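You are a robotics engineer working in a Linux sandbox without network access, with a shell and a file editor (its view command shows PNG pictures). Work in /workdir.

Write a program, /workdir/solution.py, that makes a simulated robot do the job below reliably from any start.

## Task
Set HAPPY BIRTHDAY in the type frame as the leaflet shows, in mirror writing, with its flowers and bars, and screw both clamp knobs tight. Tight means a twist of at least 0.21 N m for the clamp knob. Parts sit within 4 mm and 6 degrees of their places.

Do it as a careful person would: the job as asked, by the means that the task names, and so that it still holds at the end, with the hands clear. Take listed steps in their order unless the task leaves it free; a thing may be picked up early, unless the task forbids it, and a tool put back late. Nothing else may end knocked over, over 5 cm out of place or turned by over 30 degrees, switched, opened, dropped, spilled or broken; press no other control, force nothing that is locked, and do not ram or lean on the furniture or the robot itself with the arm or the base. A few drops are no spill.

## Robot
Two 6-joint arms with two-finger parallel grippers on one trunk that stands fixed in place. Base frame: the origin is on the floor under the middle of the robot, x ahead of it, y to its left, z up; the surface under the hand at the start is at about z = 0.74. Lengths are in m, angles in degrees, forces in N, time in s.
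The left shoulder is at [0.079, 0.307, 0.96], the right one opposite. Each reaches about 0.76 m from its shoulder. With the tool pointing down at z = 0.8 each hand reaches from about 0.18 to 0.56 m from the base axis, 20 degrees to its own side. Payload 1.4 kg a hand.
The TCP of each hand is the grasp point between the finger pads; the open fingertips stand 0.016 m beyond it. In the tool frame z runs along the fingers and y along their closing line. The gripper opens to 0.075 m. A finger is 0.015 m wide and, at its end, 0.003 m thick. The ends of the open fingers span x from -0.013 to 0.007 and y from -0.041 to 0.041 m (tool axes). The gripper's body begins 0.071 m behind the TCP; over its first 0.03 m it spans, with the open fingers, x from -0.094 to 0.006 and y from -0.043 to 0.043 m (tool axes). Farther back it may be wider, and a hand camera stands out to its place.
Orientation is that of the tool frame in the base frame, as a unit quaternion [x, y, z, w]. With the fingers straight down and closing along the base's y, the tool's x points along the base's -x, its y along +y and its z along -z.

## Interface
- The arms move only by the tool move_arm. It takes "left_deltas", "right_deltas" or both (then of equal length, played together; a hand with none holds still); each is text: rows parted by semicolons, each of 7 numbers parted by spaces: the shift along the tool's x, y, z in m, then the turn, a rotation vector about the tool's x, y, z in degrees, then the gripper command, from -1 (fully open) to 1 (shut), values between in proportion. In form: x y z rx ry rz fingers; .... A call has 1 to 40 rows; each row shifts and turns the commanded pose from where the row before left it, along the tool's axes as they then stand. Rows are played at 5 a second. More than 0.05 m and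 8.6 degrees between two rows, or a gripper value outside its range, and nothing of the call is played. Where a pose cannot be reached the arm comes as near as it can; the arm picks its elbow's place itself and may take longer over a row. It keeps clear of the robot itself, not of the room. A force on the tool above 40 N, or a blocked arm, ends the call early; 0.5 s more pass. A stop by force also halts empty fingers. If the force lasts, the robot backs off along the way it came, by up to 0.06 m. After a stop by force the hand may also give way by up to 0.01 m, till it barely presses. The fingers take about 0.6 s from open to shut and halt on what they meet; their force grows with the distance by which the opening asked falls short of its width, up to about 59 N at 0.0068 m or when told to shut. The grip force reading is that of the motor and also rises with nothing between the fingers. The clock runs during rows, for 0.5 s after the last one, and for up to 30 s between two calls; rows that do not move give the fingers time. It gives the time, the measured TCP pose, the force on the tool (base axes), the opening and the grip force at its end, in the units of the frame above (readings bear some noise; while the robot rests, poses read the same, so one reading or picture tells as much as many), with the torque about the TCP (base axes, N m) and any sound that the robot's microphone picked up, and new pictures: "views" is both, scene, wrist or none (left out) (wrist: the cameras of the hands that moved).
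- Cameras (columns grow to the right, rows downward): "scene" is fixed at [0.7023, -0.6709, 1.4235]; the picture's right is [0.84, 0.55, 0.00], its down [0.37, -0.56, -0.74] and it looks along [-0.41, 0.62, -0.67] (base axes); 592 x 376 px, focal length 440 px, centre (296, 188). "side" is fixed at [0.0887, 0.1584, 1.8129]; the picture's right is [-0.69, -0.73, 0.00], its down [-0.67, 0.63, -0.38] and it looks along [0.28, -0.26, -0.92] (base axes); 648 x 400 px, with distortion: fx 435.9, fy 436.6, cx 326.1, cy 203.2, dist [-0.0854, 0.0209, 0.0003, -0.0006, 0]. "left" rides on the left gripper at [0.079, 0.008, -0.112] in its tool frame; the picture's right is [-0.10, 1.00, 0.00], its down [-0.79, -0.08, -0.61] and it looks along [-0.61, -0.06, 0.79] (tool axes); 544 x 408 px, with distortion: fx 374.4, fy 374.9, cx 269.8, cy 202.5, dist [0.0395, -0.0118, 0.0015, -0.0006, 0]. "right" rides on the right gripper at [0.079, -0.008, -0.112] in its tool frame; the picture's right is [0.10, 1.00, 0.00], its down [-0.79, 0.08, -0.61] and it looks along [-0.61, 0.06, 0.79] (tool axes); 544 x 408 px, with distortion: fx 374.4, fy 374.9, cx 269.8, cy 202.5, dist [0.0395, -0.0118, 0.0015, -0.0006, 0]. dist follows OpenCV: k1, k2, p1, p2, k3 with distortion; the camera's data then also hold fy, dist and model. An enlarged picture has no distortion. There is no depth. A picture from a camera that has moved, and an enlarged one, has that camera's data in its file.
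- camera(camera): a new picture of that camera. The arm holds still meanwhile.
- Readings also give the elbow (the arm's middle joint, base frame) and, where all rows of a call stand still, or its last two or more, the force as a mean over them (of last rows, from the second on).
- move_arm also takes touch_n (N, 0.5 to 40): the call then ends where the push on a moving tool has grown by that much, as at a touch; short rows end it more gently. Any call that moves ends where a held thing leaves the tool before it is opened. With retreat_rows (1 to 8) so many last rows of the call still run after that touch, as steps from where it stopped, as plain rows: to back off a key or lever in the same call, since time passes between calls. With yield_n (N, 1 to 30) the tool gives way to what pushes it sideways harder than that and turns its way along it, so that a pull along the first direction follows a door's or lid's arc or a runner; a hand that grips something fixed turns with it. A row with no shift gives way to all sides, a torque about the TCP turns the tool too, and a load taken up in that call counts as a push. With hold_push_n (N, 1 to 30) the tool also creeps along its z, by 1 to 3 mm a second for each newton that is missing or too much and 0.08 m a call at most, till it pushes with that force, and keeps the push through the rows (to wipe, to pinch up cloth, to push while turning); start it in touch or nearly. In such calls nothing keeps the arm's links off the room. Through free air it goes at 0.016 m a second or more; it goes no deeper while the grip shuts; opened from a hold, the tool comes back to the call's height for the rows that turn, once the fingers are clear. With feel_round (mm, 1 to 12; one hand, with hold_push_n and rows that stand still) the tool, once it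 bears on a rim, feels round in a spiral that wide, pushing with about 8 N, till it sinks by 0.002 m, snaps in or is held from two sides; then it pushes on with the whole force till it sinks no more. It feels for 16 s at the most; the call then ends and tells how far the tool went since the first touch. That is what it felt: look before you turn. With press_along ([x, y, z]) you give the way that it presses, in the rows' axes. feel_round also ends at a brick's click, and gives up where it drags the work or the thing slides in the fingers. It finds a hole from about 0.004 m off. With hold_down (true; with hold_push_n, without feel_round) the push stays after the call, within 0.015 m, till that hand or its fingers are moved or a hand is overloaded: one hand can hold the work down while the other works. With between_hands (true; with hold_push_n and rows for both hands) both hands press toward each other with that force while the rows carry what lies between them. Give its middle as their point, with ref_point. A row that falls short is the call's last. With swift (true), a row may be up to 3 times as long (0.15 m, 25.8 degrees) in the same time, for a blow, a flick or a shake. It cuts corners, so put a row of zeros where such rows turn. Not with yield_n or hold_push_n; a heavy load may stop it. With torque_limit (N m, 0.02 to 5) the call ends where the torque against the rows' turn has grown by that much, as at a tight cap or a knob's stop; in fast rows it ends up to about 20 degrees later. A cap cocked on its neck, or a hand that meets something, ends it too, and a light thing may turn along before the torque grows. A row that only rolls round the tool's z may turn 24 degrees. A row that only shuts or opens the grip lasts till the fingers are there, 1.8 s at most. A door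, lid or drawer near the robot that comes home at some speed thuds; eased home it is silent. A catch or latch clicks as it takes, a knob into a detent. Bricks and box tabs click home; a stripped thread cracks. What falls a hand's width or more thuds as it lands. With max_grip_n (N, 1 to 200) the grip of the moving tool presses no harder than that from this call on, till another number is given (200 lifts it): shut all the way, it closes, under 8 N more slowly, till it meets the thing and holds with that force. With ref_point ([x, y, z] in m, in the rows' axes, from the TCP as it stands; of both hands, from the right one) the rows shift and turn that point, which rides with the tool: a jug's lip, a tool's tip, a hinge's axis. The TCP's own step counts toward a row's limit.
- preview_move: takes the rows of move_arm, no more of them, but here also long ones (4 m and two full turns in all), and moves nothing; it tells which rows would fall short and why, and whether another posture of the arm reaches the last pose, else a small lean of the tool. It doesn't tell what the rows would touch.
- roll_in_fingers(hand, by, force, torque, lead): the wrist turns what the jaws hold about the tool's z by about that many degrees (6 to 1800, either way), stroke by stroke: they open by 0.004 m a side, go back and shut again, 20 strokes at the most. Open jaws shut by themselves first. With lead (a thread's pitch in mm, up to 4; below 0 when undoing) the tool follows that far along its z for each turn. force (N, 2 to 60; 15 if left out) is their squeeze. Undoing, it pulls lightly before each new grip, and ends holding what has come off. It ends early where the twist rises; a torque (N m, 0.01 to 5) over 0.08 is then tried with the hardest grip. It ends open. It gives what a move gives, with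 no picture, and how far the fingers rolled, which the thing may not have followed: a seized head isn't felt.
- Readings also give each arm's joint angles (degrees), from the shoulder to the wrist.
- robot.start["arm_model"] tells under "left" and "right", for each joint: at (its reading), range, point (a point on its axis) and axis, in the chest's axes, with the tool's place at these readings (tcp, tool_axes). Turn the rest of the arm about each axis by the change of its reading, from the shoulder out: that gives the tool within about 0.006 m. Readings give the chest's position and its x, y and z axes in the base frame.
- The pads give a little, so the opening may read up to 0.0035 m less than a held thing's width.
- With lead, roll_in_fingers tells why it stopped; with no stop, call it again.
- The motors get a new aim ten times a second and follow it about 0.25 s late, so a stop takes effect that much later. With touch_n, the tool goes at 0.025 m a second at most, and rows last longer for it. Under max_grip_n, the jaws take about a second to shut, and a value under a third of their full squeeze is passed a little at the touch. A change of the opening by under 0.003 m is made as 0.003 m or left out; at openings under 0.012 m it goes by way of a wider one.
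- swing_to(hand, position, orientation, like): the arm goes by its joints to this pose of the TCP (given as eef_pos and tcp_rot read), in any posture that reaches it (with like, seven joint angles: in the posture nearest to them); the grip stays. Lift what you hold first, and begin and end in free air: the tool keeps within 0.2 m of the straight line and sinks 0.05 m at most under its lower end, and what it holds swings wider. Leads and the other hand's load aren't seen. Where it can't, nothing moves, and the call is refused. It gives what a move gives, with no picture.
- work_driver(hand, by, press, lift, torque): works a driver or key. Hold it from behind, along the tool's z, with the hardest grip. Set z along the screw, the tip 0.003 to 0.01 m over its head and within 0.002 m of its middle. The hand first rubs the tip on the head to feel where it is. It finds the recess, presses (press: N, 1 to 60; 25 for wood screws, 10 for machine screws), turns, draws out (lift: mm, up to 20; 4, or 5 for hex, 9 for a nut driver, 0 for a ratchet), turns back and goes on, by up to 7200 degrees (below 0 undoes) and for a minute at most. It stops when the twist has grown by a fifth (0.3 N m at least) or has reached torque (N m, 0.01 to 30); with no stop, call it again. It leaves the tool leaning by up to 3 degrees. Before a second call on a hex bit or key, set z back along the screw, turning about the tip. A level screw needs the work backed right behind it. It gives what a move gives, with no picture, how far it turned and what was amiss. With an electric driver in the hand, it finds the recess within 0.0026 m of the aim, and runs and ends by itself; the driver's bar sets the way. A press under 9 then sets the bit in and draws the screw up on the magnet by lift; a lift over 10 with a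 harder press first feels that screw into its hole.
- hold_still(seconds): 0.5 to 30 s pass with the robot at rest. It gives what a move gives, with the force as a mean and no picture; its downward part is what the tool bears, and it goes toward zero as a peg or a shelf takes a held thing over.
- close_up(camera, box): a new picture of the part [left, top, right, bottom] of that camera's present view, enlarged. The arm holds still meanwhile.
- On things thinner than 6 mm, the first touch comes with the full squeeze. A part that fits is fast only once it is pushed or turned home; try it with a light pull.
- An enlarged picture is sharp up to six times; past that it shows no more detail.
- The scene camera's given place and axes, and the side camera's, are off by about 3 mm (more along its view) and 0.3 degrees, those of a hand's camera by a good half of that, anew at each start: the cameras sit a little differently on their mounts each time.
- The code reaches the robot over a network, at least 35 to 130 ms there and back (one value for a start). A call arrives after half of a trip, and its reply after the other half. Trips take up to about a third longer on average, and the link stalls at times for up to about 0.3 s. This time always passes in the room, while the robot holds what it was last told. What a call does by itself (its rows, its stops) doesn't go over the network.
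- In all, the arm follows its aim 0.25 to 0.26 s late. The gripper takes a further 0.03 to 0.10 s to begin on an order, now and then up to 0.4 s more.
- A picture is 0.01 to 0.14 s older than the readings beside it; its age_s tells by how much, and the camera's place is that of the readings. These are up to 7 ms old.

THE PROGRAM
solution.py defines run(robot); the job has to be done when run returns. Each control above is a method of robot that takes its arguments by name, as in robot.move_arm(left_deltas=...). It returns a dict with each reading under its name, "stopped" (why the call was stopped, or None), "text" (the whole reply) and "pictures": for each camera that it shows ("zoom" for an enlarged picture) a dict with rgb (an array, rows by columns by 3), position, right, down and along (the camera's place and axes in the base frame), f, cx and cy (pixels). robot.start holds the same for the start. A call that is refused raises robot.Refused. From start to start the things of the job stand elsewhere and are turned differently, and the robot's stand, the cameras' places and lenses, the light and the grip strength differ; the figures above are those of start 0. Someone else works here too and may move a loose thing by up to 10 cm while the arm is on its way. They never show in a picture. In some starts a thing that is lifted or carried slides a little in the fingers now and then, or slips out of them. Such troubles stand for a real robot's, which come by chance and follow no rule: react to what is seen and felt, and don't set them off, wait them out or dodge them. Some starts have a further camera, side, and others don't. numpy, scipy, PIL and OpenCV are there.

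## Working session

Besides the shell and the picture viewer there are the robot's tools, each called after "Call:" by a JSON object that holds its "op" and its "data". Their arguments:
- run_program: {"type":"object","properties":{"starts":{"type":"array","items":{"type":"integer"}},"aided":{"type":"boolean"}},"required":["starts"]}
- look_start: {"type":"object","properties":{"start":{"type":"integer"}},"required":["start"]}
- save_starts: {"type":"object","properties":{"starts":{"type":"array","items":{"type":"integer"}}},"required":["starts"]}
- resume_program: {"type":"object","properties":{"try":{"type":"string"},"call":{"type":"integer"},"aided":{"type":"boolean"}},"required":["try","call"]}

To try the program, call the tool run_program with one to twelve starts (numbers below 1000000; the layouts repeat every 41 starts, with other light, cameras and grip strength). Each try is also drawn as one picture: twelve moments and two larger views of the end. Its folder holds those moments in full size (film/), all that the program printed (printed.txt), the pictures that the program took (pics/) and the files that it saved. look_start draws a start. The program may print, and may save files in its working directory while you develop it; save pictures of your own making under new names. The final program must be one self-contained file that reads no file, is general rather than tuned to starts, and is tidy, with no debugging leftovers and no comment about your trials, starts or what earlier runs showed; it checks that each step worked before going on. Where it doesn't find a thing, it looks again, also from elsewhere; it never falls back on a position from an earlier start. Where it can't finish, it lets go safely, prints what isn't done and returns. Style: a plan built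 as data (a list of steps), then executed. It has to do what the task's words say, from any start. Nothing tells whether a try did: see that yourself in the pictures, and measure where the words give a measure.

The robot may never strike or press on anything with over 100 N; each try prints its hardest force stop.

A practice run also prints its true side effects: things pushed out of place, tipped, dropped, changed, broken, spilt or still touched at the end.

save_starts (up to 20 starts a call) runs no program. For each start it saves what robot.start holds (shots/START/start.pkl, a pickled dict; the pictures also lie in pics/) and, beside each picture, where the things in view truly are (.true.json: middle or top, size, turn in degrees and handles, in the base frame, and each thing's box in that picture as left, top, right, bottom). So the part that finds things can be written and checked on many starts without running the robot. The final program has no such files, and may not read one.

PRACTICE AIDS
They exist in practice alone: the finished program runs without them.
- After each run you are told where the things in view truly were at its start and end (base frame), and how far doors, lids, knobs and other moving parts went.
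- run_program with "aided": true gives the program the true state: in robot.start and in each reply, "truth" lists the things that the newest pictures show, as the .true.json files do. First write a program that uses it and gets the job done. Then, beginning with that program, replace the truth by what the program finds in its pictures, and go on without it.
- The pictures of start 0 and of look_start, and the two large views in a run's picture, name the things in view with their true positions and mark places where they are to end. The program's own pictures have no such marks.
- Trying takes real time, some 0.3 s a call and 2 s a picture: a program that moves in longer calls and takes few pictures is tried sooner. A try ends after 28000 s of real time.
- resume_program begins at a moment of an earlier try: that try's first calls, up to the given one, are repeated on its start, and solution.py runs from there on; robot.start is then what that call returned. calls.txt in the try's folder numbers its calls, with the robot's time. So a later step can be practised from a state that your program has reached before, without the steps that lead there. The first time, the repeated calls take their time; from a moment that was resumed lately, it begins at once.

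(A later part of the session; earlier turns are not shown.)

```bash
cd /workdir; cat src/a_geo.py src/b_shapes.py
```

```text
"""Set HAPPY BIRTHDAY in the type frame as the leaflet shows and screw both clamp knobs tight.

The job is a list of steps (PLAN, at the end of the file). Every picture feeds one filter that
holds the places of the things and the errors of the arms; every move is aimed through it.
"""
import itertools
from collections import Counter
from contextlib import suppress
from dataclasses import dataclass

import cv2
import numpy as np
from scipy.spatial import ConvexHull
from scipy.spatial.transform import Rotation

MM, DEG = 1e-3, np.pi / 180
X, Y, Z = np.eye(3)
TABLE = 0.74
WORK_AREA = np.array([[0.12, -0.65], [0.88, 0.70]])


# ---------------------------------------------------------------- poses

def unit(v):
    return v / np.linalg.norm(v, axis=-1, keepdims=True)


def rot(v):
    return cv2.Rodrigues(np.array(v, float))[0]


def rotvec(R):
    return Rotation.from_matrix(R).as_rotvec()


def skew(v):
    return np.array([[0, -v[2], v[1]], [v[2], 0, -v[0]], [-v[1], v[0], 0]])


def pose(R, p=(0, 0, 0)):
    T = np.eye(4)
    T[:3, :3], T[:3, 3] = R, p
    return T


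def shift(p):
    return pose(np.eye(3), p)


def turn(v, about=np.zeros(3)):
    R = rot(v)
    return pose(R, about - R @ about)


def flat(x, y, yaw, z=TABLE):
    return pose(rot(yaw * Z), (x, y, z))


def inv(T):
    return pose(T[:3, :3].T, -T[:3, :3].T @ T[:3, 3])


def apply(T, points):
    return points @ T[:3, :3].T + T[:3, 3]


def nudge(T, d):
    """T shifted by d[:3] and turned by d[3:] about its own origin, in base axes."""
    return pose(rot(d[3:]) @ T[:3, :3], T[:3, 3] + d[:3])


def offset(A, B):
    """The nudge that takes A to B."""
    return np.r_[B[:3, 3] - A[:3, 3], rotvec(B[:3, :3] @ A[:3, :3].T)]


def carry(d):
    """Matrix that takes a nudge over to a point d further on the same body."""
    A = np.eye(6)
    A[:3, 3:] = -skew(d)
    return A


def heading(T):
    return np.arctan2(T[1, 0] - T[0, 1], T[0, 0] + T[1, 1])


def spread(mm, degrees):
    return np.r_[np.ones(3) * mm * MM, np.ones(3) * degrees * DEG]


def grid(*axes):
    return np.stack(np.meshgrid(*axes, indexing='ij'), -1).reshape(-1, len(axes))


# ---------------------------------------------------------------- kinematics

SIDE = {'left': 1, 'right': -1}
LOW = np.array([-148, -88, 2, -88, 2, -118]) * DEG
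HIGH = np.array([173, 118, 175, 88, 178, 118]) * DEG
UPPER_ARM, FOREARM, BEND = 0.264, np.hypot(0.245, 0.06), np.arctan2(0.06, 0.245)


def shoulder(hand):
    return np.array([0.06, 0.3 * SIDE[hand], 0.96])


def chain(hand, q):
    """The tool's pose, and a point on each joint and its axis."""
    s = SIDE[hand]
    points = shoulder(hand) + [[0, 0, 0], [.02, 0, 0], [.02, 0, .264], [-.04, 0, .509], [-.04, 0, .583], [-.04, 0, .583]]
    axes = np.array([-s * Z, Y, Y, Y, -s * X, Y])
    tool = pose(np.array([X, s * Z, -s * Y]).T, points[5] + [0.044, -0.1663 * s, 0])
    M = np.eye(4)
    for j in range(6):
        step = turn(axes[j] * q[j], points[j])
        points[j], axes[j] = apply(M, points[j]), M[:3, :3] @ axes[j]
        M = M @ step
    return M @ tool, points, axes


def fk(hand, q):
    """The tool's pose for joint angles, or a stack of poses for a stack of them."""
    s, (azimuth, lift, elbow, wrist, swivel, roll) = SIDE[hand], np.moveaxis(q, -1, 0)[..., None]
    out, pitch = np.cos(azimuth) * X - s * np.sin(azimuth) * Y, lift + elbow + wrist

    def ray(angle):
        return np.sin(angle) * out + np.cos(angle) * Z

    z, zero = np.sin(swivel) * ray(pitch) - s * np.cos(swivel) * np.cross(Z, out), ray(pitch + np.pi / 2)
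    x = np.cos(roll) * zero - s * np.sin(roll) * np.cross(z, zero)
    p = shoulder(hand) + 0.02 * out + UPPER_ARM * ray(lift) + FOREARM * ray(lift + elbow - BEND) + 0.074 * ray(pitch) + 0.044 * x + 0.1663 * z
    T = np.zeros(z.shape[:-1] + (4, 4))
    T[..., :3, :], T[..., 3, 3] = np.stack([x, np.cross(z, x), z, p], -1), 1
    return T


def jacobian(hand, q):
    T, points, axes = chain(hand, q)
    return np.vstack([np.cross(axes, T[:3, 3] - points).T, axes.T])


def ik(hand, T):
    """Joint angles for a pose or a stack of poses; out of reach, the elbow comes out straight."""
    s, x, z = SIDE[hand], T[..., :3, 0], T[..., :3, 2]
    wrist = T[..., :3, 3] - 0.044 * x - 0.1663 * z - shoulder(hand)
    azimuth = np.arctan2(wrist[..., 1], wrist[..., 0])
    out = np.stack([np.cos(azimuth), np.sin(azimuth), 0 * azimuth], -1)
    pitch = np.arctan2((z * out).sum(-1), z[..., 2]) % (2 * np.pi)
    swivel = np.arccos(np.clip(-s * np.cross(out, z)[..., 2], -1, 1))
    r = (wrist * out).sum(-1) - 0.02 - 0.074 * np.sin(pitch)
    h = wrist[..., 2] - 0.074 * np.cos(pitch)
    elbow = np.arccos(np.clip((r * r + h * h - UPPER_ARM ** 2 - FOREARM ** 2) / (2 * UPPER_ARM * FOREARM), -1, 1))
    lift = np.arctan2(r, h) - np.arctan2(FOREARM * np.sin(elbow), UPPER_ARM + FOREARM * np.cos(elbow))
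    zero = np.cos(pitch)[..., None] * out - np.sin(pitch)[..., None] * Z
    roll = -s * np.arctan2((np.cross(zero, x) * z).sum(-1), (zero * x).sum(-1))
    return np.stack([-s * azimuth, lift, elbow + BEND, pitch - lift - elbow - BEND, swivel, roll], -1)


def strain(q):
    """A cost that grows toward the joint limits and a straight elbow; infinite past them."""
    limit = np.minimum(q - LOW, HIGH - q).min(-1) / DEG
    elbow = (q[..., 2] - BEND) / DEG
    cost = (np.maximum(0, 14 - limit) / 7) ** 2 + (np.maximum(0, 65 - elbow) / 20) ** 2
    return np.where((limit > 5) & (elbow > 16), cost, np.inf)


def weight_torques(hand, q, load):
    T, points, axes = chain(hand, q)
    centres = np.vstack([(points[1:4] + points[2:5]) / 2, apply(T, np.array([[-.044, 0, -.13], [-.03, 0, -.085], [0, 0, .02]]))])
    weights = np.array([11.8, 9.8, 4.4, 3.4, 5.9, load])
    return np.array([np.cross(Z, weights[max(j - 1, 0):] @ (centres[max(j - 1, 0):] - points[j])) @ axes[j] for j in range(6)])


def downward(p, yaw=0.0, lean=0.0):
    """A tool pose with the fingers down, turned by yaw, its tips swung away from its camera by lean."""
    return pose(rot(yaw * Z) @ rot(-lean * Y) @ np.diag([-1.0, 1, -1]), p)


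# ---------------------------------------------------------------- shapes

WARM, INK, ANY, NONE = range(4)
DEPTH, WOOD, RELIEF = 29.9 * MM, 20.4 * MM, 22.7 * MM
WIDTH = dict(zip('*HAPYBIRTDSEN', np.array([27, 22, 24, 19, 23, 20, 12, 21.4, 18, 21, 19.5, 18.5, 23.4]) * MM))
GLYPHS = {
    'H': '-9.7,-12.5 -3.5,-12.5 -3.5,-3.2 3.5,-3.2 3.5,-12.5 9.7,-12.5 9.7,12.5 3.5,12.5 3.5,3.3 -3.5,3.3 -3.5,12.5 -9.7,12.5',
    'A': '-10.8,-12.5 -4.4,-12.5 -3.5,-9.1 3.5,-9.1 4.4,-12.5 10.8,-12.5 3.7,12.5 -3.7,12.5|0,5.5 2.2,-3.3 -2.2,-3.3',
    'P': '-8.2,4 -7.5,-.5 -5.6,-3.2 -2.6,-4.4 2.1,-4.4 2.1,-12.5 8.2,-12.5 8.2,12.5 -2.6,12.5 -5.6,11.3 -7.5,8.6'
         '|2.1,6.6 2.1,1.4 -1,1.4 -2.1,4 -1,6.6',
    'Y': '-3,-12.5 3,-12.5 3,-2.6 10.1,12.5 3.6,12.5 0,4.4 -3.6,12.5 -10.1,12.5 -3,-2.6',
    'B': '-5.5,.6 -8,-2 -8.7,-5.5 -7.7,-9.9 -4.2,-12.5 8.7,-12.5 8.7,12.5 -3.6,12.5 -7.4,10 -8.3,6 -7.6,2.7'
         '|2.7,7 2.7,2.8 -1.4,2.8 -2.2,4.9 -1.4,7|2.7,-2.5 2.7,-6.6 -1.9,-6.6 -2.8,-4.5 -1.9,-2.5',
    'I': '-3.1,-12.5 3.1,-12.5 3.1,12.5 -3.1,12.5',
    'R': '-9.2,-12.5 -2.5,-12.5 .6,-3.6 3.1,-3.6 3.1,-12.5 9.2,-12.5 9.2,12.5 -3.2,12.5 -6.5,11 -8.5,7.6 -8.8,3.5 -7.6,-.1 -5.5,-2.7'
         '|3.1,6.4 3.1,2.3 -1.6,2.3 -2.7,4.3 -1.6,6.4',
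    'T': '-2.6,-12.5 2.6,-12.5 2.6,6 7.7,6 7.7,12.5 -7.7,12.5 -7.7,6 -2.6,6',
    'D': '-9.2,0 -8.6,-5 -6.8,-9.1 -3.7,-11.6 1,-12.5 9.2,-12.5 9.2,12.5 1,12.5 -3.7,11.6 -6.8,9.1 -8.6,5'
         '|3,6.5 3,-6.5 0,-6.4 -2.1,-4.7 -2.8,0 -2.1,4.7 0,6.4',
    'S': '0,12.5 -4,11.8 -7,9.5 -8.3,3.9 -3,3.9 -2,6.4 1,6.7 2.2,5 1,3.9 -5,1.6 -7.4,-1 -8.1,-5 -6.9,-9.5 -4,-11.8 0,-12.5 '
         '3.8,-11.8 6.8,-9.3 7.9,-4.4 2.6,-4.4 1.4,-6.9 -1.6,-6.9 -2.3,-5.1 -.8,-4 5,-2.1 7.7,.6 8.3,4.5 6.9,9.6 4,11.9',
    'E': '8,-12.5 8,12.5 -7.7,12.5 -7.7,6.4 2.2,6.4 2.2,3.1 -6.2,3.1 -6.2,-2.8 2.2,-2.8 2.2,-6.4 -8,-6.4 -8,-12.5',
    'N': '-10.3,-12.5 -4.4,-12.5 4.2,.5 4.2,-12.5 10.3,-12.5 10.3,12.5 4.4,12.5 -4.2,-.5 -4.2,12.5 -10.3,12.5',
}
TWO_WAYS = {'*', 'H', 'I', 'S', 'N', 'bar', 'clamp'}
BAR = np.array([162, 18, 15]) * MM
CLAMP, HANDLE = np.array([162, 23.5, 14.8]) * MM, np.array([23.7, 11.7, 14]) * MM
KNOB_RADIUS, KNOB_HEAD, KNOB_TOP, FLANGE_RADIUS, FLANGE_TOP = np.array([12.5, 12, 22.7, 13.9, 1.5]) * MM
INSIDE = np.array([74.4, 81.9]) * MM
BED, RAIL, RAIL_TOP, POST_TOP, STUD_TOP = np.array([5.7, 12.4, 15.2, 18.9, 31]) * MM
STUDS = np.array([[-55.2, -50], [-55.2, 50]]) * MM
LEAFLET, LEAFLET_LEAN = np.array([0.42, 0.297]), 30 * DEG


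def rectangle(length, width, centre=(0, 0)):
    return np.array([[-1, -1], [1, -1], [1, 1], [-1, 1]]) * [length / 2, width / 2] + centre


def circle(radius, centre=(0, 0), n=16):
    t = np.arange(n) * 2 * np.pi / n
    return np.c_[np.cos(t), np.sin(t)] * radius / np.cos(np.pi / n) + centre


def glyph(kind):
    """Outlines of a block's raised mirror letter, each with the ink on its left."""
    if kind == '*':
        petal = (circle(0.95, n=10) * [3.9, 2.25] + [7.7, 0]) * MM
        return [petal @ rot(k * np.pi / 4 * Z)[:2, :2] for k in range(8)]
    loops = [np.array([p.split(',') for p in text.split()], np.float32) for text in GLYPHS[kind].split('|')]
    return [p[::1 if (cv2.contourArea(p, True) > 0) == (k == 0) else -1].astype(float) * MM for k, p in enumerate(loops)]


def prism(outline, low, high):
    return np.array([[*p, z] for z in (low, high) for p in outline])


def prism_edges(outline, low, high, look, step):
    """Rows of: point, stride, the normals of both faces, and how it looks as an outline and as a crease."""
    rows, crease = [], NONE if look == INK else ANY
    ahead = np.roll(outline, -1, 0) - outline
    outward = unit(np.c_[ahead[:, 1], -ahead[:, 0], 0 * ahead[:, 0]])
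    for i, (a, side, normal) in enumerate(zip(outline, ahead, outward)):
        lines = [([*a, z], [*side, 0], up, crease) for z, up in ((low, -Z), (high, Z))]
        if look != INK:
            lines.append(([*a, low], (high - low) * Z, outward[i - 1], crease if len(outline) == 4 else NONE))
        for start, span, other, inner in lines:
            n = max(1, round(np.linalg.norm(span) / step))
            stride = np.array(span) / n
            rows += [[*(start + stride * (k + 0.5)), *stride, *other, *normal, look, inner] for k in range(n)]
    return np.array(rows)


class Solids:
    """Convex bodies, each as the planes of its faces."""

    def __init__(self, bodies):
        self.bodies = list(bodies)
        self.planes = np.vstack(self.bodies + [np.zeros((0, 4))])
        self.starts = np.cumsum([0] + [len(b) for b in self.bodies])[:-1]

    @staticmethod
    def around(*corner_sets):
        return Solids(np.unique(ConvexHull(c).equations.round(7), axis=0) for c in corner_sets)

    @staticmethod
    def join(many):
        return Solids(b for solids in many for b in solids.bodies)

    def at(self, T):
        M = inv(T)
        return Solids(b @ M for b in self.bodies)

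    def gap(self, points):
        """How far each point is from the nearest body; below zero inside."""
        if not self.bodies:
            return np.ones(len(points))
        return np.maximum.reduceat(points @ self.planes[:, :3].T + self.planes[:, 3], self.starts, 1).min(1)

    def hide(self, points, eye, grow):
        """Which points are hidden from the eye."""
        if not self.bodies:
            return np.zeros(len(points), bool)
        out = points @ self.planes[:, :3].T + self.planes[:, 3] - grow
        rate = (eye - points) @ self.planes[:, :3].T + 1e-12
        enter = np.maximum.reduceat(np.where(rate < 0, -out / rate, 0), self.starts, 1)
        leave = np.minimum.reduceat(np.where(rate > 0, -out / rate, 1), self.starts, 1)
        return (leave > np.maximum(enter, 0)).any(1)


class Shape:
    def __init__(self, prisms, look, step, letter=(), inner=()):
        self.hulls = [prism(*p) for p in (*prisms, *inner)]
        self.letter = [prism(loop, z, z)[:len(loop)] for z in (WOOD, RELIEF) for loop in letter]
        self.solids = Solids.around(*self.hulls)
        self.corners = np.vstack(self.hulls)
        self.radius = np.linalg.norm(self.corners, axis=1).max()
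        self.middle = (self.corners.min(0) + self.corners.max(0)) / 2
        self.edges = np.vstack([prism_edges(*p, look, step) for p in prisms] + [prism_edges(loop, WOOD, RELIEF, INK, step) for loop in letter])


def frame_prisms():
    (x, y), r = INSIDE, RAIL
    parts = [(rectangle(2 * (x + r), 222.4 * MM), 0, BED)]
    for s, stud in zip((-1, 1), STUDS):
        parts += [(rectangle(r, 2 * (y + r), (s * (x + r / 2), 0)), BED, RAIL_TOP),
                  (rectangle(2 * x, r, (0, s * (y + r / 2))), BED, RAIL_TOP),
                  (circle(6.9 * MM, stud, 10), BED, POST_TOP), (circle(2.3 * MM, stud, 6), POST_TOP, STUD_TOP)]
    return parts


SHAPES = {kind: Shape([(rectangle(width, DEPTH), 0, WOOD)], WARM, 3 * MM, glyph(kind)) for kind, width in WIDTH.items()}
SHAPES['bar'] = Shape([(rectangle(*BAR[:2]), 0, BAR[2])], WARM, 4 * MM)
SHAPES['clamp'] = Shape([(rectangle(*CLAMP[:2]), 0, CLAMP[2]), (rectangle(*HANDLE[:2]), CLAMP[2], CLAMP[2] + HANDLE[2])], ANY, 4 * MM)
SHAPES['knob'] = Shape([(circle(FLANGE_RADIUS), 0, FLANGE_TOP), (circle(KNOB_RADIUS), KNOB_HEAD, KNOB_TOP)], WARM, 4 * MM,
                       inner=[(circle(6.5 * MM, n=8), FLANGE_TOP, KNOB_HEAD)])
SHAPES['frame'] = Shape(frame_prisms(), ANY, 8 * MM)
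EASEL = Solids.around(np.array([[x, y, z] for y in (-LEAFLET[0] / 2, LEAFLET[0] / 2) for x, z in
                                ((-0.003, 0), (0.15, 0), (0.15, 0.265))]))


def lying(kind, R):
    """The pose in which a thing, turned by R, touches a level floor, with its middle over the origin."""
    shape = SHAPES[kind]
    return pose(R, -(R @ shape.middle) * [1, 1, 0] - (np.vstack([shape.corners, *shape.letter]) @ R[2]).min() * Z)


def attitudes(kind):
    """The ways in which a thing can lie: how many quarter turns from upright, and the turn."""
    quarters = [0 * X, X, -X, 2 * X] + [Y, -Y] * (kind in WIDTH)
    return [(int(abs(q).sum()) % (2 if kind == 'bar' else 4), rot(q * np.pi / 2)) for q in quarters]


FINGERTIP = 0.016
FINGER = np.array([[x, y, z] for z, back, thick in ((FINGERTIP, -.004, .003), (-.006, -.026, .007), (-.05, -.07, .03))
                   for x in (back, .006) for y in (0, thick)])


def outline_points(corners, step):
    """Points on the edges of a convex body."""
    faces = np.unique(ConvexHull(corners).equations.round(7), axis=0)
    on = (abs(corners @ faces[:, :3].T + faces[:, 3]) < 1e-6).astype(int)
    return np.unique(np.vstack([np.linspace(corners[a], corners[b], int(np.linalg.norm(corners[a] - corners[b]) / step) + 2)
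                                for a, b in np.argwhere(np.triu(on @ on.T, 1) >= 2)]).round(5), axis=0)


FINGER_POINTS = np.vstack([outline_points(FINGER[:8], 5 * MM), outline_points(FINGER[4:], 15 * MM)])
PALM = prism(rectangle(0.1, 0.094, (-0.044, 0)), -0.12, -0.069)
CAMERA_POINTS = outline_points(prism(rectangle(0.028, 0.03, (0.084, 0)), -0.135, -0.102), 0.02)
HAND_POINTS = np.vstack([outline_points(PALM, 0.025), CAMERA_POINTS, prism(circle(0.04, (-0.044, 0), 8), -0.2, -0.14)])


def hand_points(*openings):
    return np.vstack([HAND_POINTS] + [(FINGER_POINTS + Y * w / 2) * [1, s, 1] for w in openings for s in (-1, 1)])


STAND_EDGE, STAND_HEIGHTS = 0.14, (0.8, 0.85)
SHY_POINTS = np.vstack([np.linspace(*ends, 4) for s in (-1, 1) for ends in (
    ([0, .022 * s, .009], [0, .04 * s, -.057]), ([0, .04 * s, -.057], [-.085, .045 * s, -.059]), ([.088, .008 * s, -.126], [0, 0, -.144]))])


def stand_gap(tools):
    """How much nearer to the robot's plate and shoulders the arm would go from each of these tool poses."""
    x, y, z = np.moveaxis(tools[..., :3, :3] @ SHY_POINTS.T + tools[..., :3, 3:], -2, 0)
    ahead, off = x - STAND_EDGE, np.maximum(STAND_HEIGHTS[0] - z, z - STAND_HEIGHTS[1])
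    plate = np.hypot(np.maximum(ahead, 0), np.maximum(off, 0)) + np.minimum(np.maximum(ahead, off), 0)
    return np.minimum(plate, np.hypot(x - 0.06, abs(y) - 0.3) - 0.052).min(-1) - 0.034


def raised(tools, lift):
    """Tool poses lifted; near the robot's plate also drawn away from it, along the fingers' faces."""
    tools = shift(lift * Z) @ tools
    away = unit(np.cross(tools[..., :3, 1], Z) + 1e-9)
    away *= np.sign(away[..., :1])
    tools[..., :3, 3] += away * np.clip((0.025 - stand_gap(tools)) * away[..., 0] * 1.5, 0, min(0.8 * lift, 0.03))[..., None]
    return tools


def hand_camera(side):
    u, _, w = np.linalg.svd([[-.0972 * side, -.787, -.6095], [.9953, -.0768 * side, -.06 * side], [0, -.6125, .7905]])
    return pose(u @ w, [0.0789, 0.008 * side, -0.1125])


HAND_CAMERA = {hand: hand_camera(side) for hand, side in SIDE.items()}
```

```bash
cd /workdir; cat src/c_vision.py
```

```text
# ---------------------------------------------------------------- pictures

class View:
    """A picture without distortion. T is the camera's pose; free marks the pixels that show the room."""

    def __init__(self, picture, hand):
        self.hand, self.rgb, self.f = hand, picture['rgb'], picture['f']
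        self.centre = np.array([picture['cx'], picture['cy']]) - 0.5
        self.size = self.rgb.shape[1::-1]
        self.free = np.ones(self.rgb.shape[:2], np.uint8)
        if picture.get('dist') is not None:
            square = np.array([[self.f, 0, self.centre[0]], [0, self.f, self.centre[1]], [0, 0, 1]])
            lens = square.copy()
            lens[1, 1] = picture['fy']
            maps = cv2.initUndistortRectifyMap(lens, np.array(picture['dist'], float), None, square, self.size, cv2.CV_32FC1)
            self.rgb = cv2.remap(self.rgb, *maps, cv2.INTER_CUBIC, borderMode=cv2.BORDER_REPLICATE)
            self.free = cv2.remap(self.free, *maps, cv2.INTER_NEAREST)
        self.T = self.colour = self.tone = self.things = None

    @property
    def eye(self):
        return self.T[:3, 3]

    def balance(self, grey):
        """Express the colours in terms of the table's."""
        self.colour = cv2.GaussianBlur(self.rgb.astype(np.float32), (0, 0), 0.7) / np.float32(grey)
        self.tone = cv2.transform(self.colour, np.float32([[1, 0, -1], [1 / 3, 1 / 3, 1 / 3]]))

    def pixels(self, points):
        c = apply(inv(self.T), points)
        return self.centre + self.f * c[..., :2] / np.maximum(c[..., 2:], 1e-3)

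    def on_plane(self, pixels, z):
        rays = np.c_[(pixels - self.centre) / self.f, np.ones(len(pixels))] @ self.T[:3, :3].T
        return self.eye + rays * ((z - self.eye[2]) / np.minimum(rays[:, 2], -1e-3))[:, None]

    @staticmethod
    def sample(image, pixels):
        n = pixels.size // 2
        maps = np.resize(np.clip(pixels, -9, 3e4).astype(np.float32), (n // 256 + 1, 256, 2))
        return cv2.remap(image, maps, None, cv2.INTER_LINEAR).reshape(maps.size // 2, -1)[:n].reshape(pixels.shape[:-1] + image.shape[2:])

    def shows(self, points):
        return self.sample(self.free, self.pixels(points)) > 0

    def detail(self, points):
        """Pixels to the millimetre on a level surface at these points, in the worse direction."""
        sight = self.eye - points
        return self.f * MM * sight[..., 2] / (sight ** 2).sum(-1)

    def cover(self, corners):
        cv2.fillConvexPoly(self.free, cv2.convexHull(np.clip(self.pixels(corners), -1e4, 1e4).astype(np.int32)), 0)

    def from_above(self, z, step, least_detail):
        """The plane at height z as a map (rows along x): its points, their colours, and where it is seen."""
        coarse = grid(*[np.arange(a, b, 0.01) for a, b in WORK_AREA.T], [z])
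        coarse = coarse[self.shows(coarse) & (self.detail(coarse) > least_detail)]
        if len(coarse) < 4:
            return None
        xs, ys = [np.arange(a - 0.02, b + 0.02, step) for a, b in zip(coarse.min(0)[:2], coarse.max(0))]
        points = grid(xs, ys, [z]).reshape(len(xs), len(ys), 3)
        pixels = self.pixels(points)
        blur = 0.4 * step / MM * np.median(self.detail(coarse))
        return points, self.sample(cv2.GaussianBlur(self.colour, (0, 0), blur), pixels), self.sample(self.free, pixels) > 0


@dataclass
class Fit:
    """A pose found from edges. For a small nudge d its cost is d.info.d - 2 pull.d.

    shown is the share of the edges that lay in view, share that of these which were found, and inked that of a letter's alone.
    """
    T: np.ndarray
    info: np.ndarray
    pull: np.ndarray
    shown: float
    share: float
    inked: float
    count: int


LEGIBLE = np.sin(35 * DEG)


def seen_edges(view, shape, T, others):
    """The shape's edge points that the view shows (points, strides, outward directions, looks), and their share."""
    E, eye = shape.edges, apply(inv(T), view.eye)
    sight = unit(eye - E[:, :3])
    a, b = (sight * E[:, 6:9]).sum(1), (sight * E[:, 9:12]).sum(1)
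    near = np.minimum(a, b)
    look = np.where(near <= 0, E[:, 12], np.where(near > 0.15, E[:, 13], NONE))
    look[(look == INK) & (unit(eye - shape.middle)[2] < LEGIBLE)] = NONE
    keep = np.flatnonzero((np.maximum(a, b) > 0) & (look != NONE))
    keep = keep[~shape.solids.hide(E[keep, :3], eye, -0.2 * MM)]
    points = apply(T, E[keep, :3])
    shown = view.shows(points) & ~others.hide(points, view.eye, 1.5 * MM)
    keep = keep[shown]
    return E[keep, :3], E[keep, 3:6], E[keep, 6:9] + E[keep, 9:12], look[keep], shown.mean()


def edge_profiles(view, edges, T, reach):
    """Edge strength across each edge point, the edges' normals, and pixels moved for a nudge of T."""
    R = T[:3, :3]
    arms, strides, outward, look = edges[0] @ R.T, edges[1] @ R.T, edges[2] @ R.T, edges[3][:, None]
    points = arms + T[:3, 3]
    at = view.pixels(points)
    along = view.pixels(points + strides / 2) - view.pixels(points - strides / 2)
    normal = unit(along[:, ::-1] * [1, -1] + 1e-9)
    normal *= np.where(((view.pixels(points + 1e-4 * outward) - at) * normal).sum(1) < 0, -1, 1)[:, None]
    lanes = at[:, None] + np.array([-.3, -.1, .1, .3])[:, None] * along[:, None]
    spots = lanes[:, :, None] + np.arange(-reach - 1, reach + 2)[:, None] * normal[:, None, None]
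    tone, free = view.sample(view.tone, spots).mean(1), view.sample(view.free, spots).min(1)
    warm, light = np.moveaxis(tone[:, 2:] - tone[:, :-2], -1, 0)
    strength = np.where(look == WARM, -3 * warm, np.where(look == INK, light, np.hypot(light, 2 * warm)))
    strength = np.maximum(strength, 0) / np.maximum(tone[..., 1].mean(1, keepdims=True), 0.15) * free[:, 2:] * free[:, :-2]
    c = apply(inv(view.T), points)
    rate = (view.f / c[:, 2:] * np.c_[normal, -(normal * c[:, :2]).sum(1) / c[:, 2]]) @ view.T[:3, :3].T
    return strength, normal, np.c_[rate, np.cross(arms, rate)]


def nearest_peaks(strength, expected, width):
    reach = strength.shape[1] // 2
    a, b, c = strength[:, :-2], strength[:, 1:-1], strength[:, 2:]
    places = np.arange(1 - reach, reach) + 0.5 * (a - c) / np.minimum(a - 2 * b + c, -1e-6)
    trust = ((b >= c) & (b > a) & (a > 0) & (c > 0)) * b / (b + 0.12) * np.exp(-0.5 * ((places - expected[:, None]) / width) ** 2)
    best = np.arange(len(strength)), trust.argmax(1)
    return np.where(trust[best] > 0, places[best], 0), trust[best]


def fit_edges(view, shape, T, doubt, play, others):
    """Slide a shape onto the picture's edges from T, whose covariance is doubt, seeking as far as play."""
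    stiffness, moved = np.linalg.inv(doubt), np.zeros(6)
    first = int(np.clip(2 + play * view.f / np.linalg.norm(apply(T, shape.middle) - view.eye), 5, 24))
    for reach, widths in ((first, (first / 4 + 1, 3, 2)), (6, (2, 1.5)), (4, (1.5, 1.2))):
        edges = seen_edges(view, shape, T, others)
        if len(edges[0]) < 12:
            return None
        strength, normal, J = edge_profiles(view, edges, T, reach)
        expected = np.zeros(len(J))
        if not moved.any():
            slides = grid(*[np.arange(1 - reach, reach)] * 2)
            slides = slides[np.hypot(*slides.T) < reach]
            hits = (strength / (strength + 0.12))[np.arange(len(J)), np.rint(slides @ normal.T).astype(int) + reach]
            expected = normal @ slides[(hits.mean(1) - 0.05 * (slides ** 2).sum(1) / reach ** 2).argmax()]
        for width in widths:
            found, trust = nearest_peaks(strength, expected, width)
            info = J.T @ (J * trust[:, None]) / 2
            d = np.linalg.solve(info + stiffness, J.T @ (trust * found) / 2 - stiffness @ moved)
            expected = J @ d
        T, moved = nudge(T, d), moved + d
    good = (trust > 0.2) & (abs(found - expected) < 1.2)
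    ink = edges[3] == INK
    share = min(part.mean() for part in (good, good[ink], good[~ink]) if len(part) >= 12)
    return Fit(T, info, J.T @ (trust * (found - expected)) / 2, edges[4], share, good[ink].sum() / max(ink.sum(), 20), good.sum())


# ---------------------------------------------------------------- finding things in a picture

CELL, PATCH, TURNS = 1.25 * MM, 32, 36


def glyph_templates():
    """For each letter and turn: the ink's pattern and the block's top, as flat pictures."""
    patterns, tops = [], []
    for kind, k in itertools.product(WIDTH, range(TURNS)):
        R, pair = rot(2 * np.pi * k / TURNS * Z)[:2, :2], []
        for loops in (glyph(kind), [rectangle(WIDTH[kind], DEPTH)]):
            fine = np.zeros((4 * PATCH, 4 * PATCH), np.float32)
            cv2.fillPoly(fine, [np.rint((p @ R.T)[:, ::-1] / CELL * 4 + 2 * PATCH - 0.5).astype(np.int32) for p in loops], 1)
            pair.append(cv2.GaussianBlur(cv2.resize(fine, (PATCH, PATCH), interpolation=cv2.INTER_AREA), (0, 0), 0.5).ravel())
        ink, top = pair
        pattern = top * ((ink * top).sum() / top.sum() - ink)
        patterns.append(pattern / np.sqrt((pattern ** 2 / np.maximum(top, 1e-6)).sum()))
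        tops.append(top)
    return np.array(patterns).T, np.array(tops).T


PATTERNS, TOPS = glyph_templates()


def summits(image, level, apart):
    best = cv2.dilate(image, np.ones((apart, apart), np.uint8))
    cells = np.argwhere((image == best) & (image > level))
    return cells[np.argsort(-image[tuple(cells.T)])][:40]


def tints(colour):
    """Brightness, and how much of the colour is redness and yellowness."""
    red, green, blue = np.moveaxis(colour, -1, 0)
    light = (red + green + blue) / 3
    return light, (red - green) / (light + 0.1), (green - blue) / (light + 0.1)


def find_small_things(view, wanted):
    """Guesses at blocks and knobs: for each spot, a list of (score, kind, pose), best first."""
    above = view.from_above(TABLE + WOOD + 1.5 * MM, CELL, 0.45)
    if above is None:
        return []
    points, colour, seen = above
    light, red, yellow = tints(colour)
    ink = cv2.GaussianBlur(np.clip(np.minimum(red - yellow, red), 0, 0.25) * seen * (light < 1.1), (0, 0), 5)
    brass = cv2.GaussianBlur(np.clip(yellow - 0.3, 0, 0.3) * seen, (0, 0), 6)
    guesses = []
    for cell in summits(brass, 0.12, 21):
        x, y, _ = view.on_plane(view.pixels(points[tuple(cell)][None]), TABLE + 0.6 * KNOB_TOP)[0]
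        if wanted(points[tuple(cell)]):
            guesses.append([(0.75, 'knob', flat(x, y, 0))])
    slack = 5
    padded = np.pad(np.log(colour[..., 1] + 0.1), PATCH // 2 + slack, 'edge')
    for i, j in summits(ink, 0.03, 13):
        if not wanted(points[i, j]):
            continue
        window = padded[i:i + PATCH + 2 * slack, j:j + PATCH + 2 * slack]
        patches = np.lib.stride_tricks.sliding_window_view(window, (PATCH, PATCH)).reshape(-1, PATCH ** 2)
        scatter = patches ** 2 @ TOPS - (patches @ TOPS) ** 2 / TOPS.sum(0)
        scores = (patches @ PATTERNS / np.sqrt(scatter + 0.01 * TOPS.sum(0))).T.reshape(len(WIDTH), TURNS, 2 * slack + 1, -1)
        options = []
        for kind, table in zip(WIDTH, scores):
            k, a, b = np.unravel_index(table.argmax(), table.shape)
            x, y = points[i, j, :2] + (np.array([a, b]) - slack - 0.5) * CELL
            options.append((table.max(), kind, flat(x, y, 2 * np.pi * k / TURNS)))
        guesses.append(sorted(options, key=lambda option: -option[0]))
    return sorted(guesses, key=lambda options: -options[0][0])


def find_rectangles(view, z, outlines, turns, warm, wanted):
    """Poses at which rectangles of these sizes about one centre best match the edges at height z."""
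    step = 2 * MM
    above = view.from_above(TABLE + z, step, 0.4)
    if above is None:
        return []
    points, colour, seen = above
    light, red, yellow = tints(colour)
    image = 2 * red if warm else np.log(light + 0.1)
    seen = cv2.erode((seen & wanted(points.reshape(-1, 3)).reshape(seen.shape)).astype(np.uint8), np.ones((3, 3)))
    slopes = [cv2.Sobel(image, -1, 1 - axis, axis, scale=0.25) * seen for axis in (1, 0)]
    n, peaks = int(np.hypot(*image.shape)), []
    for yaw in turns:
        R = rot(yaw * Z)[:2, :2]
        origin = np.array(image.shape) / 2 - R @ [n / 2, n / 2]
        warp = np.c_[R[::-1, ::-1], origin[::-1]]
        score = 0
        for axis in (0, 1):
            across = cv2.warpAffine(slopes[0] * np.float32(R[0, axis]) + slopes[1] * np.float32(R[1, axis]), warp, (n, n),
                                    flags=cv2.INTER_LINEAR | cv2.WARP_INVERSE_MAP)
            across = cv2.blur(across, (7, 1) if axis == 0 else (1, 7))
            for size, sign in itertools.product(outlines, (-1, 1)):
                edge = np.maximum(sign * across, 0) if warm else abs(across)
                span = round(size[1 - axis] / step) | 1
                side = cv2.blur(edge / (edge + 0.1), (span, 1) if axis == 0 else (1, span))
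                score = score + np.roll(np.sqrt(size[1 - axis] * (side + 1e-3)), sign * round(size[axis] / 2 / step), axis)
        for cell in summits(score.astype(np.float32), 0.6 * score.max(), 25)[:6]:
            peaks.append((score[tuple(cell)], flat(*(points[0, 0, :2] + (R @ cell + origin) * step), yaw)))
    kept = []
    for _, T in sorted(peaks, key=lambda peak: -peak[0]):
        if len(kept) < 8 and all(np.linalg.norm(T[:3, 3] - K[:3, 3]) > 0.02 for K in kept):
            kept.append(T)
    return kept


def find_leaflet(view, frame):
    """The match and pose of the leaflet's foot, sought behind the frame by its pattern of drawings."""
    spots = grid(np.arange(8, 420, 14), np.arange(36, 297, 14))
    shade = np.zeros(len(spots))
    panels = [(18 + 100 * c, 52 + 88 * r, 102 + 100 * c, 114 + 88 * r, 0.5) for r, c in itertools.product(range(3), range(4))][:9]
    for left, top, right, bottom, dark in panels + [(15, 44, 104, 107, 1), (132, 212, 237, 288, 1), (290, 218, 373, 286, 1)]:
        shade[((spots > (left, top)) & (spots < (right, bottom))).all(1)] = dark
    up = LEAFLET[1] - spots[:, 1] * MM
    sheet = np.c_[up * np.sin(LEAFLET_LEAN), LEAFLET[0] / 2 - spots[:, 0] * MM, 0.006 + up * np.cos(LEAFLET_LEAN)]
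    light = cv2.GaussianBlur(view.tone[..., 1], (0, 0), 5 * MM * view.f / np.linalg.norm(view.eye - frame[:3, 3]))
    best = (0.0, flat(frame[0, 3] + 0.22, frame[1, 3], 0))
    for scale in (1, 0.25):
        centre = best[1]
        slides = grid(np.arange(-8, 9) * 0.01 * scale, np.arange(-12, 13) * 0.012 * scale, [0])
        for yaw in np.arange(-6, 7) * 2.5 * DEG * scale:
            T = nudge(centre, np.r_[0, 0, 0, yaw * Z])
            pixels = view.pixels(apply(T, sheet) + slides[:, None])
            seen = view.sample(view.free, pixels).astype(np.float32)
            a, b = [seen * (v - ((seen * v).sum(1) / (seen.sum(1) + 1))[:, None]) for v in (view.sample(light, pixels), -shade)]
            match = (a * b).sum(1) / np.sqrt((a * a).sum(1) * (b * b).sum(1) + 1e-6) * seen.mean(1) ** 0.3
            if match.max() > best[0]:
                best = (match.max(), shift(slides[match.argmax()]) @ T)
    return best


# ---------------------------------------------------------------- finding a thing that lies anyhow

BARE, IRON, STEEL, MAPLE, INKED, CHERRY, BRASS = range(7)
MATERIAL = {'frame': IRON, 'clamp': STEEL, 'bar': CHERRY, 'knob': BRASS, **dict.fromkeys(WIDTH, MAPLE)}
# For each material: the means and scatters of its log brightness, redness and yellowness.
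COLOURS = np.float32([[0, 0, 0, .22, .012, .015], [-.55, .03, -.03, .45, .02, .035], [-.1, .04, 0, .35, .025, .05],
                      [-.35, .18, .2, .35, .035, .045], [-1, .28, 0, .3, .06, .055], [-.65, .41, .21, .3, .06, .045],
                      [-.65, .31, .54, .45, .08, .1]])


def sketch(view, kind, T):
    """The materials that a thing at T shows: a patch of the picture, and the slices where it lies."""
    shape = SHAPES[kind]
    groups = shape.hulls + shape.letter
    pixels = np.clip(view.pixels(apply(T, np.vstack(groups))), -3e3, 3e3)
    low, high = [np.clip(p, 0, view.size).astype(int) for p in (pixels.min(0), pixels.max(0) + 2)]
    patch = np.zeros((high - low)[::-1], np.uint8)
    groups = np.split(np.rint(4 * (pixels - low)).astype(np.int32), np.cumsum([len(g) for g in groups])[:-1])
    n, half = len(shape.hulls), len(shape.letter) // 2
    layers = [([cv2.convexHull(g)], MATERIAL[kind]) for g in groups[:n]] + [(groups[n:n + half], INKED), (groups[n + half:], INKED)]
    for loops, material in layers[::1 if (view.eye - T[:3, 3]) @ T[:3, 2] > WOOD else -1]:
        if loops and patch.size:
            cv2.fillPoly(patch, loops, material, shift=2)
    return patch, (slice(low[1], high[1]), slice(low[0], high[0]))


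class Witness:
    """A view, and for each pixel and material, how much better that explains its colour than the known things do."""

    def __init__(self, view, things, easel):
        self.view, self.room = view, Solids.join(thing.solids for thing in things)
        light, red, yellow = tints(view.colour)
        misfit = (((np.dstack([np.log(light + 0.05), red, yellow])[:, :, None] - COLOURS[:, :3]) / COLOURS[:, 3:]) ** 2).sum(-1)
        odds = (1 + misfit / 5) ** -4 / COLOURS[:, 3:].prod(1)
        self.chance = odds / odds.sum(-1, keepdims=True)
        expected = np.zeros(light.shape, np.uint8)
        for thing in sorted(things, key=lambda t: (t.kind != 'frame', -np.linalg.norm(t.middle - view.eye))):
            patch, where = sketch(view, thing.kind, thing.T)
            expected[where] = np.where(patch > 0, patch, expected[where])
        self.expected = expected[..., None] == np.arange(len(COLOURS))
        self.easel = easel

    def signs(self, kind, points):
        """How much of the picture round each point has the thing's colours with nothing known to account for them; nan if unseen."""
        view, materials = self.view, [MATERIAL[kind]] + [INKED] * (kind in WIDTH)
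        near = cv2.dilate(self.expected[..., materials].astype(np.uint8), np.ones((5, 5))).reshape(*view.free.shape, -1)
        odd = cv2.GaussianBlur((self.chance[..., materials] * (1 - near)).sum(-1) * view.free, (0, 0), 5 * MM * view.f / (view.eye[2] - TABLE))
        shown = view.shows(points) & (view.detail(points) > 0.5) & ~self.easel.hide(points, view.eye, 0.012)
        return np.where(shown, view.sample(odd, view.pixels(points)), np.nan)

    def gains(self, centre, radius):
        """What each material would gain at each pixel, per unit of area, for a thing of this size about centre."""
        view = self.view
        pixels = grid(*[np.arange(0, n, 2) for n in view.size[::-1]])[:, ::-1]
        points = view.on_plane(pixels, centre[2] + 4 * MM)
        clear = np.linalg.norm(points - centre, axis=1) < 2 * radius + 0.04
        clear[clear] = ~self.room.hide(points[clear], view.eye, -MM) & ~self.easel.hide(points[clear], view.eye, 0)
        clear = cv2.resize(clear.reshape(-1, view.size[0] // 2).astype(np.uint8), view.size) * view.free
        gains = (self.chance - (self.chance * self.expected).sum(-1, keepdims=True)) * clear[..., None] * (np.arange(len(COLOURS)) != BARE)
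        return cv2.GaussianBlur(np.float32(gains * (np.linalg.norm(view.eye - centre) / view.f) ** 2), (0, 0), 0.8)


def climb(score, T, middle, steps):
    """Nudge a pose about its middle by ever smaller steps while that raises its score."""
    best = score(T)
    for size in (1, 0.5, 0.25, 0.12):
        before = -np.inf
        while best > before:
            before = best
            for step in [*steps, *-steps]:
                trial = nudge(T @ shift(middle), size * step) @ shift(-middle)
                best, T = max((best, T), (score(trial), trial), key=lambda entry: entry[0])
    return best, T


def find_pose(witnesses, kind, centre, floor):
    """The pose near centre that best explains the views, and whether the thing lies flat on the floor in it."""
    shape, room = SHAPES[kind], witnesses[-1].room
    room = Solids(body for body in room.bodies if (body @ [*centre, 1]).max() < 2 * shape.radius + 0.02)
    gains, rim = [w.gains(centre, shape.radius) for w in witnesses], np.vstack([shape.edges[::5, :3], shape.middle])

    def score(T):
        points = apply(T, rim)
        sunk = max(0, -room.gap(points).min() - MM, TABLE - points[:, 2].min())
        patches = [(gain, *sketch(w.view, kind, T)) for w, gain in zip(witnesses, gains)]
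        return np.mean([np.take_along_axis(gain[where], patch[..., None], 2).sum() for gain, patch, where in patches]) - 3 * sunk ** 2

    def steps(T, axes):
        along = [[*T[:3, 0] * 0.02, 0, 0, 0]] * int(shape.radius > 0.05)
        return np.vstack([np.diag(spread(4, min(14, 6 * MM / shape.radius / DEG)))[axes], *along])

    def best_of(poses, n):
        return sorted(poses, key=score, reverse=True)[:n]

    yaws = np.arange(0, 360, 8 if shape.radius > 0.05 else 20) * DEG
    starts = [T for _, R in attitudes(kind) for T in best_of([flat(*centre[:2], yaw, floor) @ lying(kind, R) for yaw in yaws], 3)]
    flats = sorted((climb(score, T, shape.middle, steps(T, [0, 1, 5])) for T in starts), key=lambda entry: -entry[0])
    starts = best_of([pose(R, centre - R @ shape.middle) for R in Rotation.random(600, random_state=0).as_matrix()], 8)
    frees = [climb(score, T, shape.middle, steps(T, range(6))) for T in starts + [T for _, T in flats[:3]]]
    T = max(frees, key=lambda entry: entry[0])[1]
    starts = best_of([T @ shift(shape.middle) @ pose(R) @ shift(-shape.middle) for R in Rotation.create_group('O').as_matrix()], 5)
    free, T = max((climb(score, T, shape.middle, steps(T, range(6))) for T in starts), key=lambda entry: entry[0])
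    find_pose.note = [round(s * 1e6) for s, _ in flats[:6]], round(free * 1e6)
    return (flats[0][1], True) if flats[0][0] > 0.93 * free else (T, False)
```

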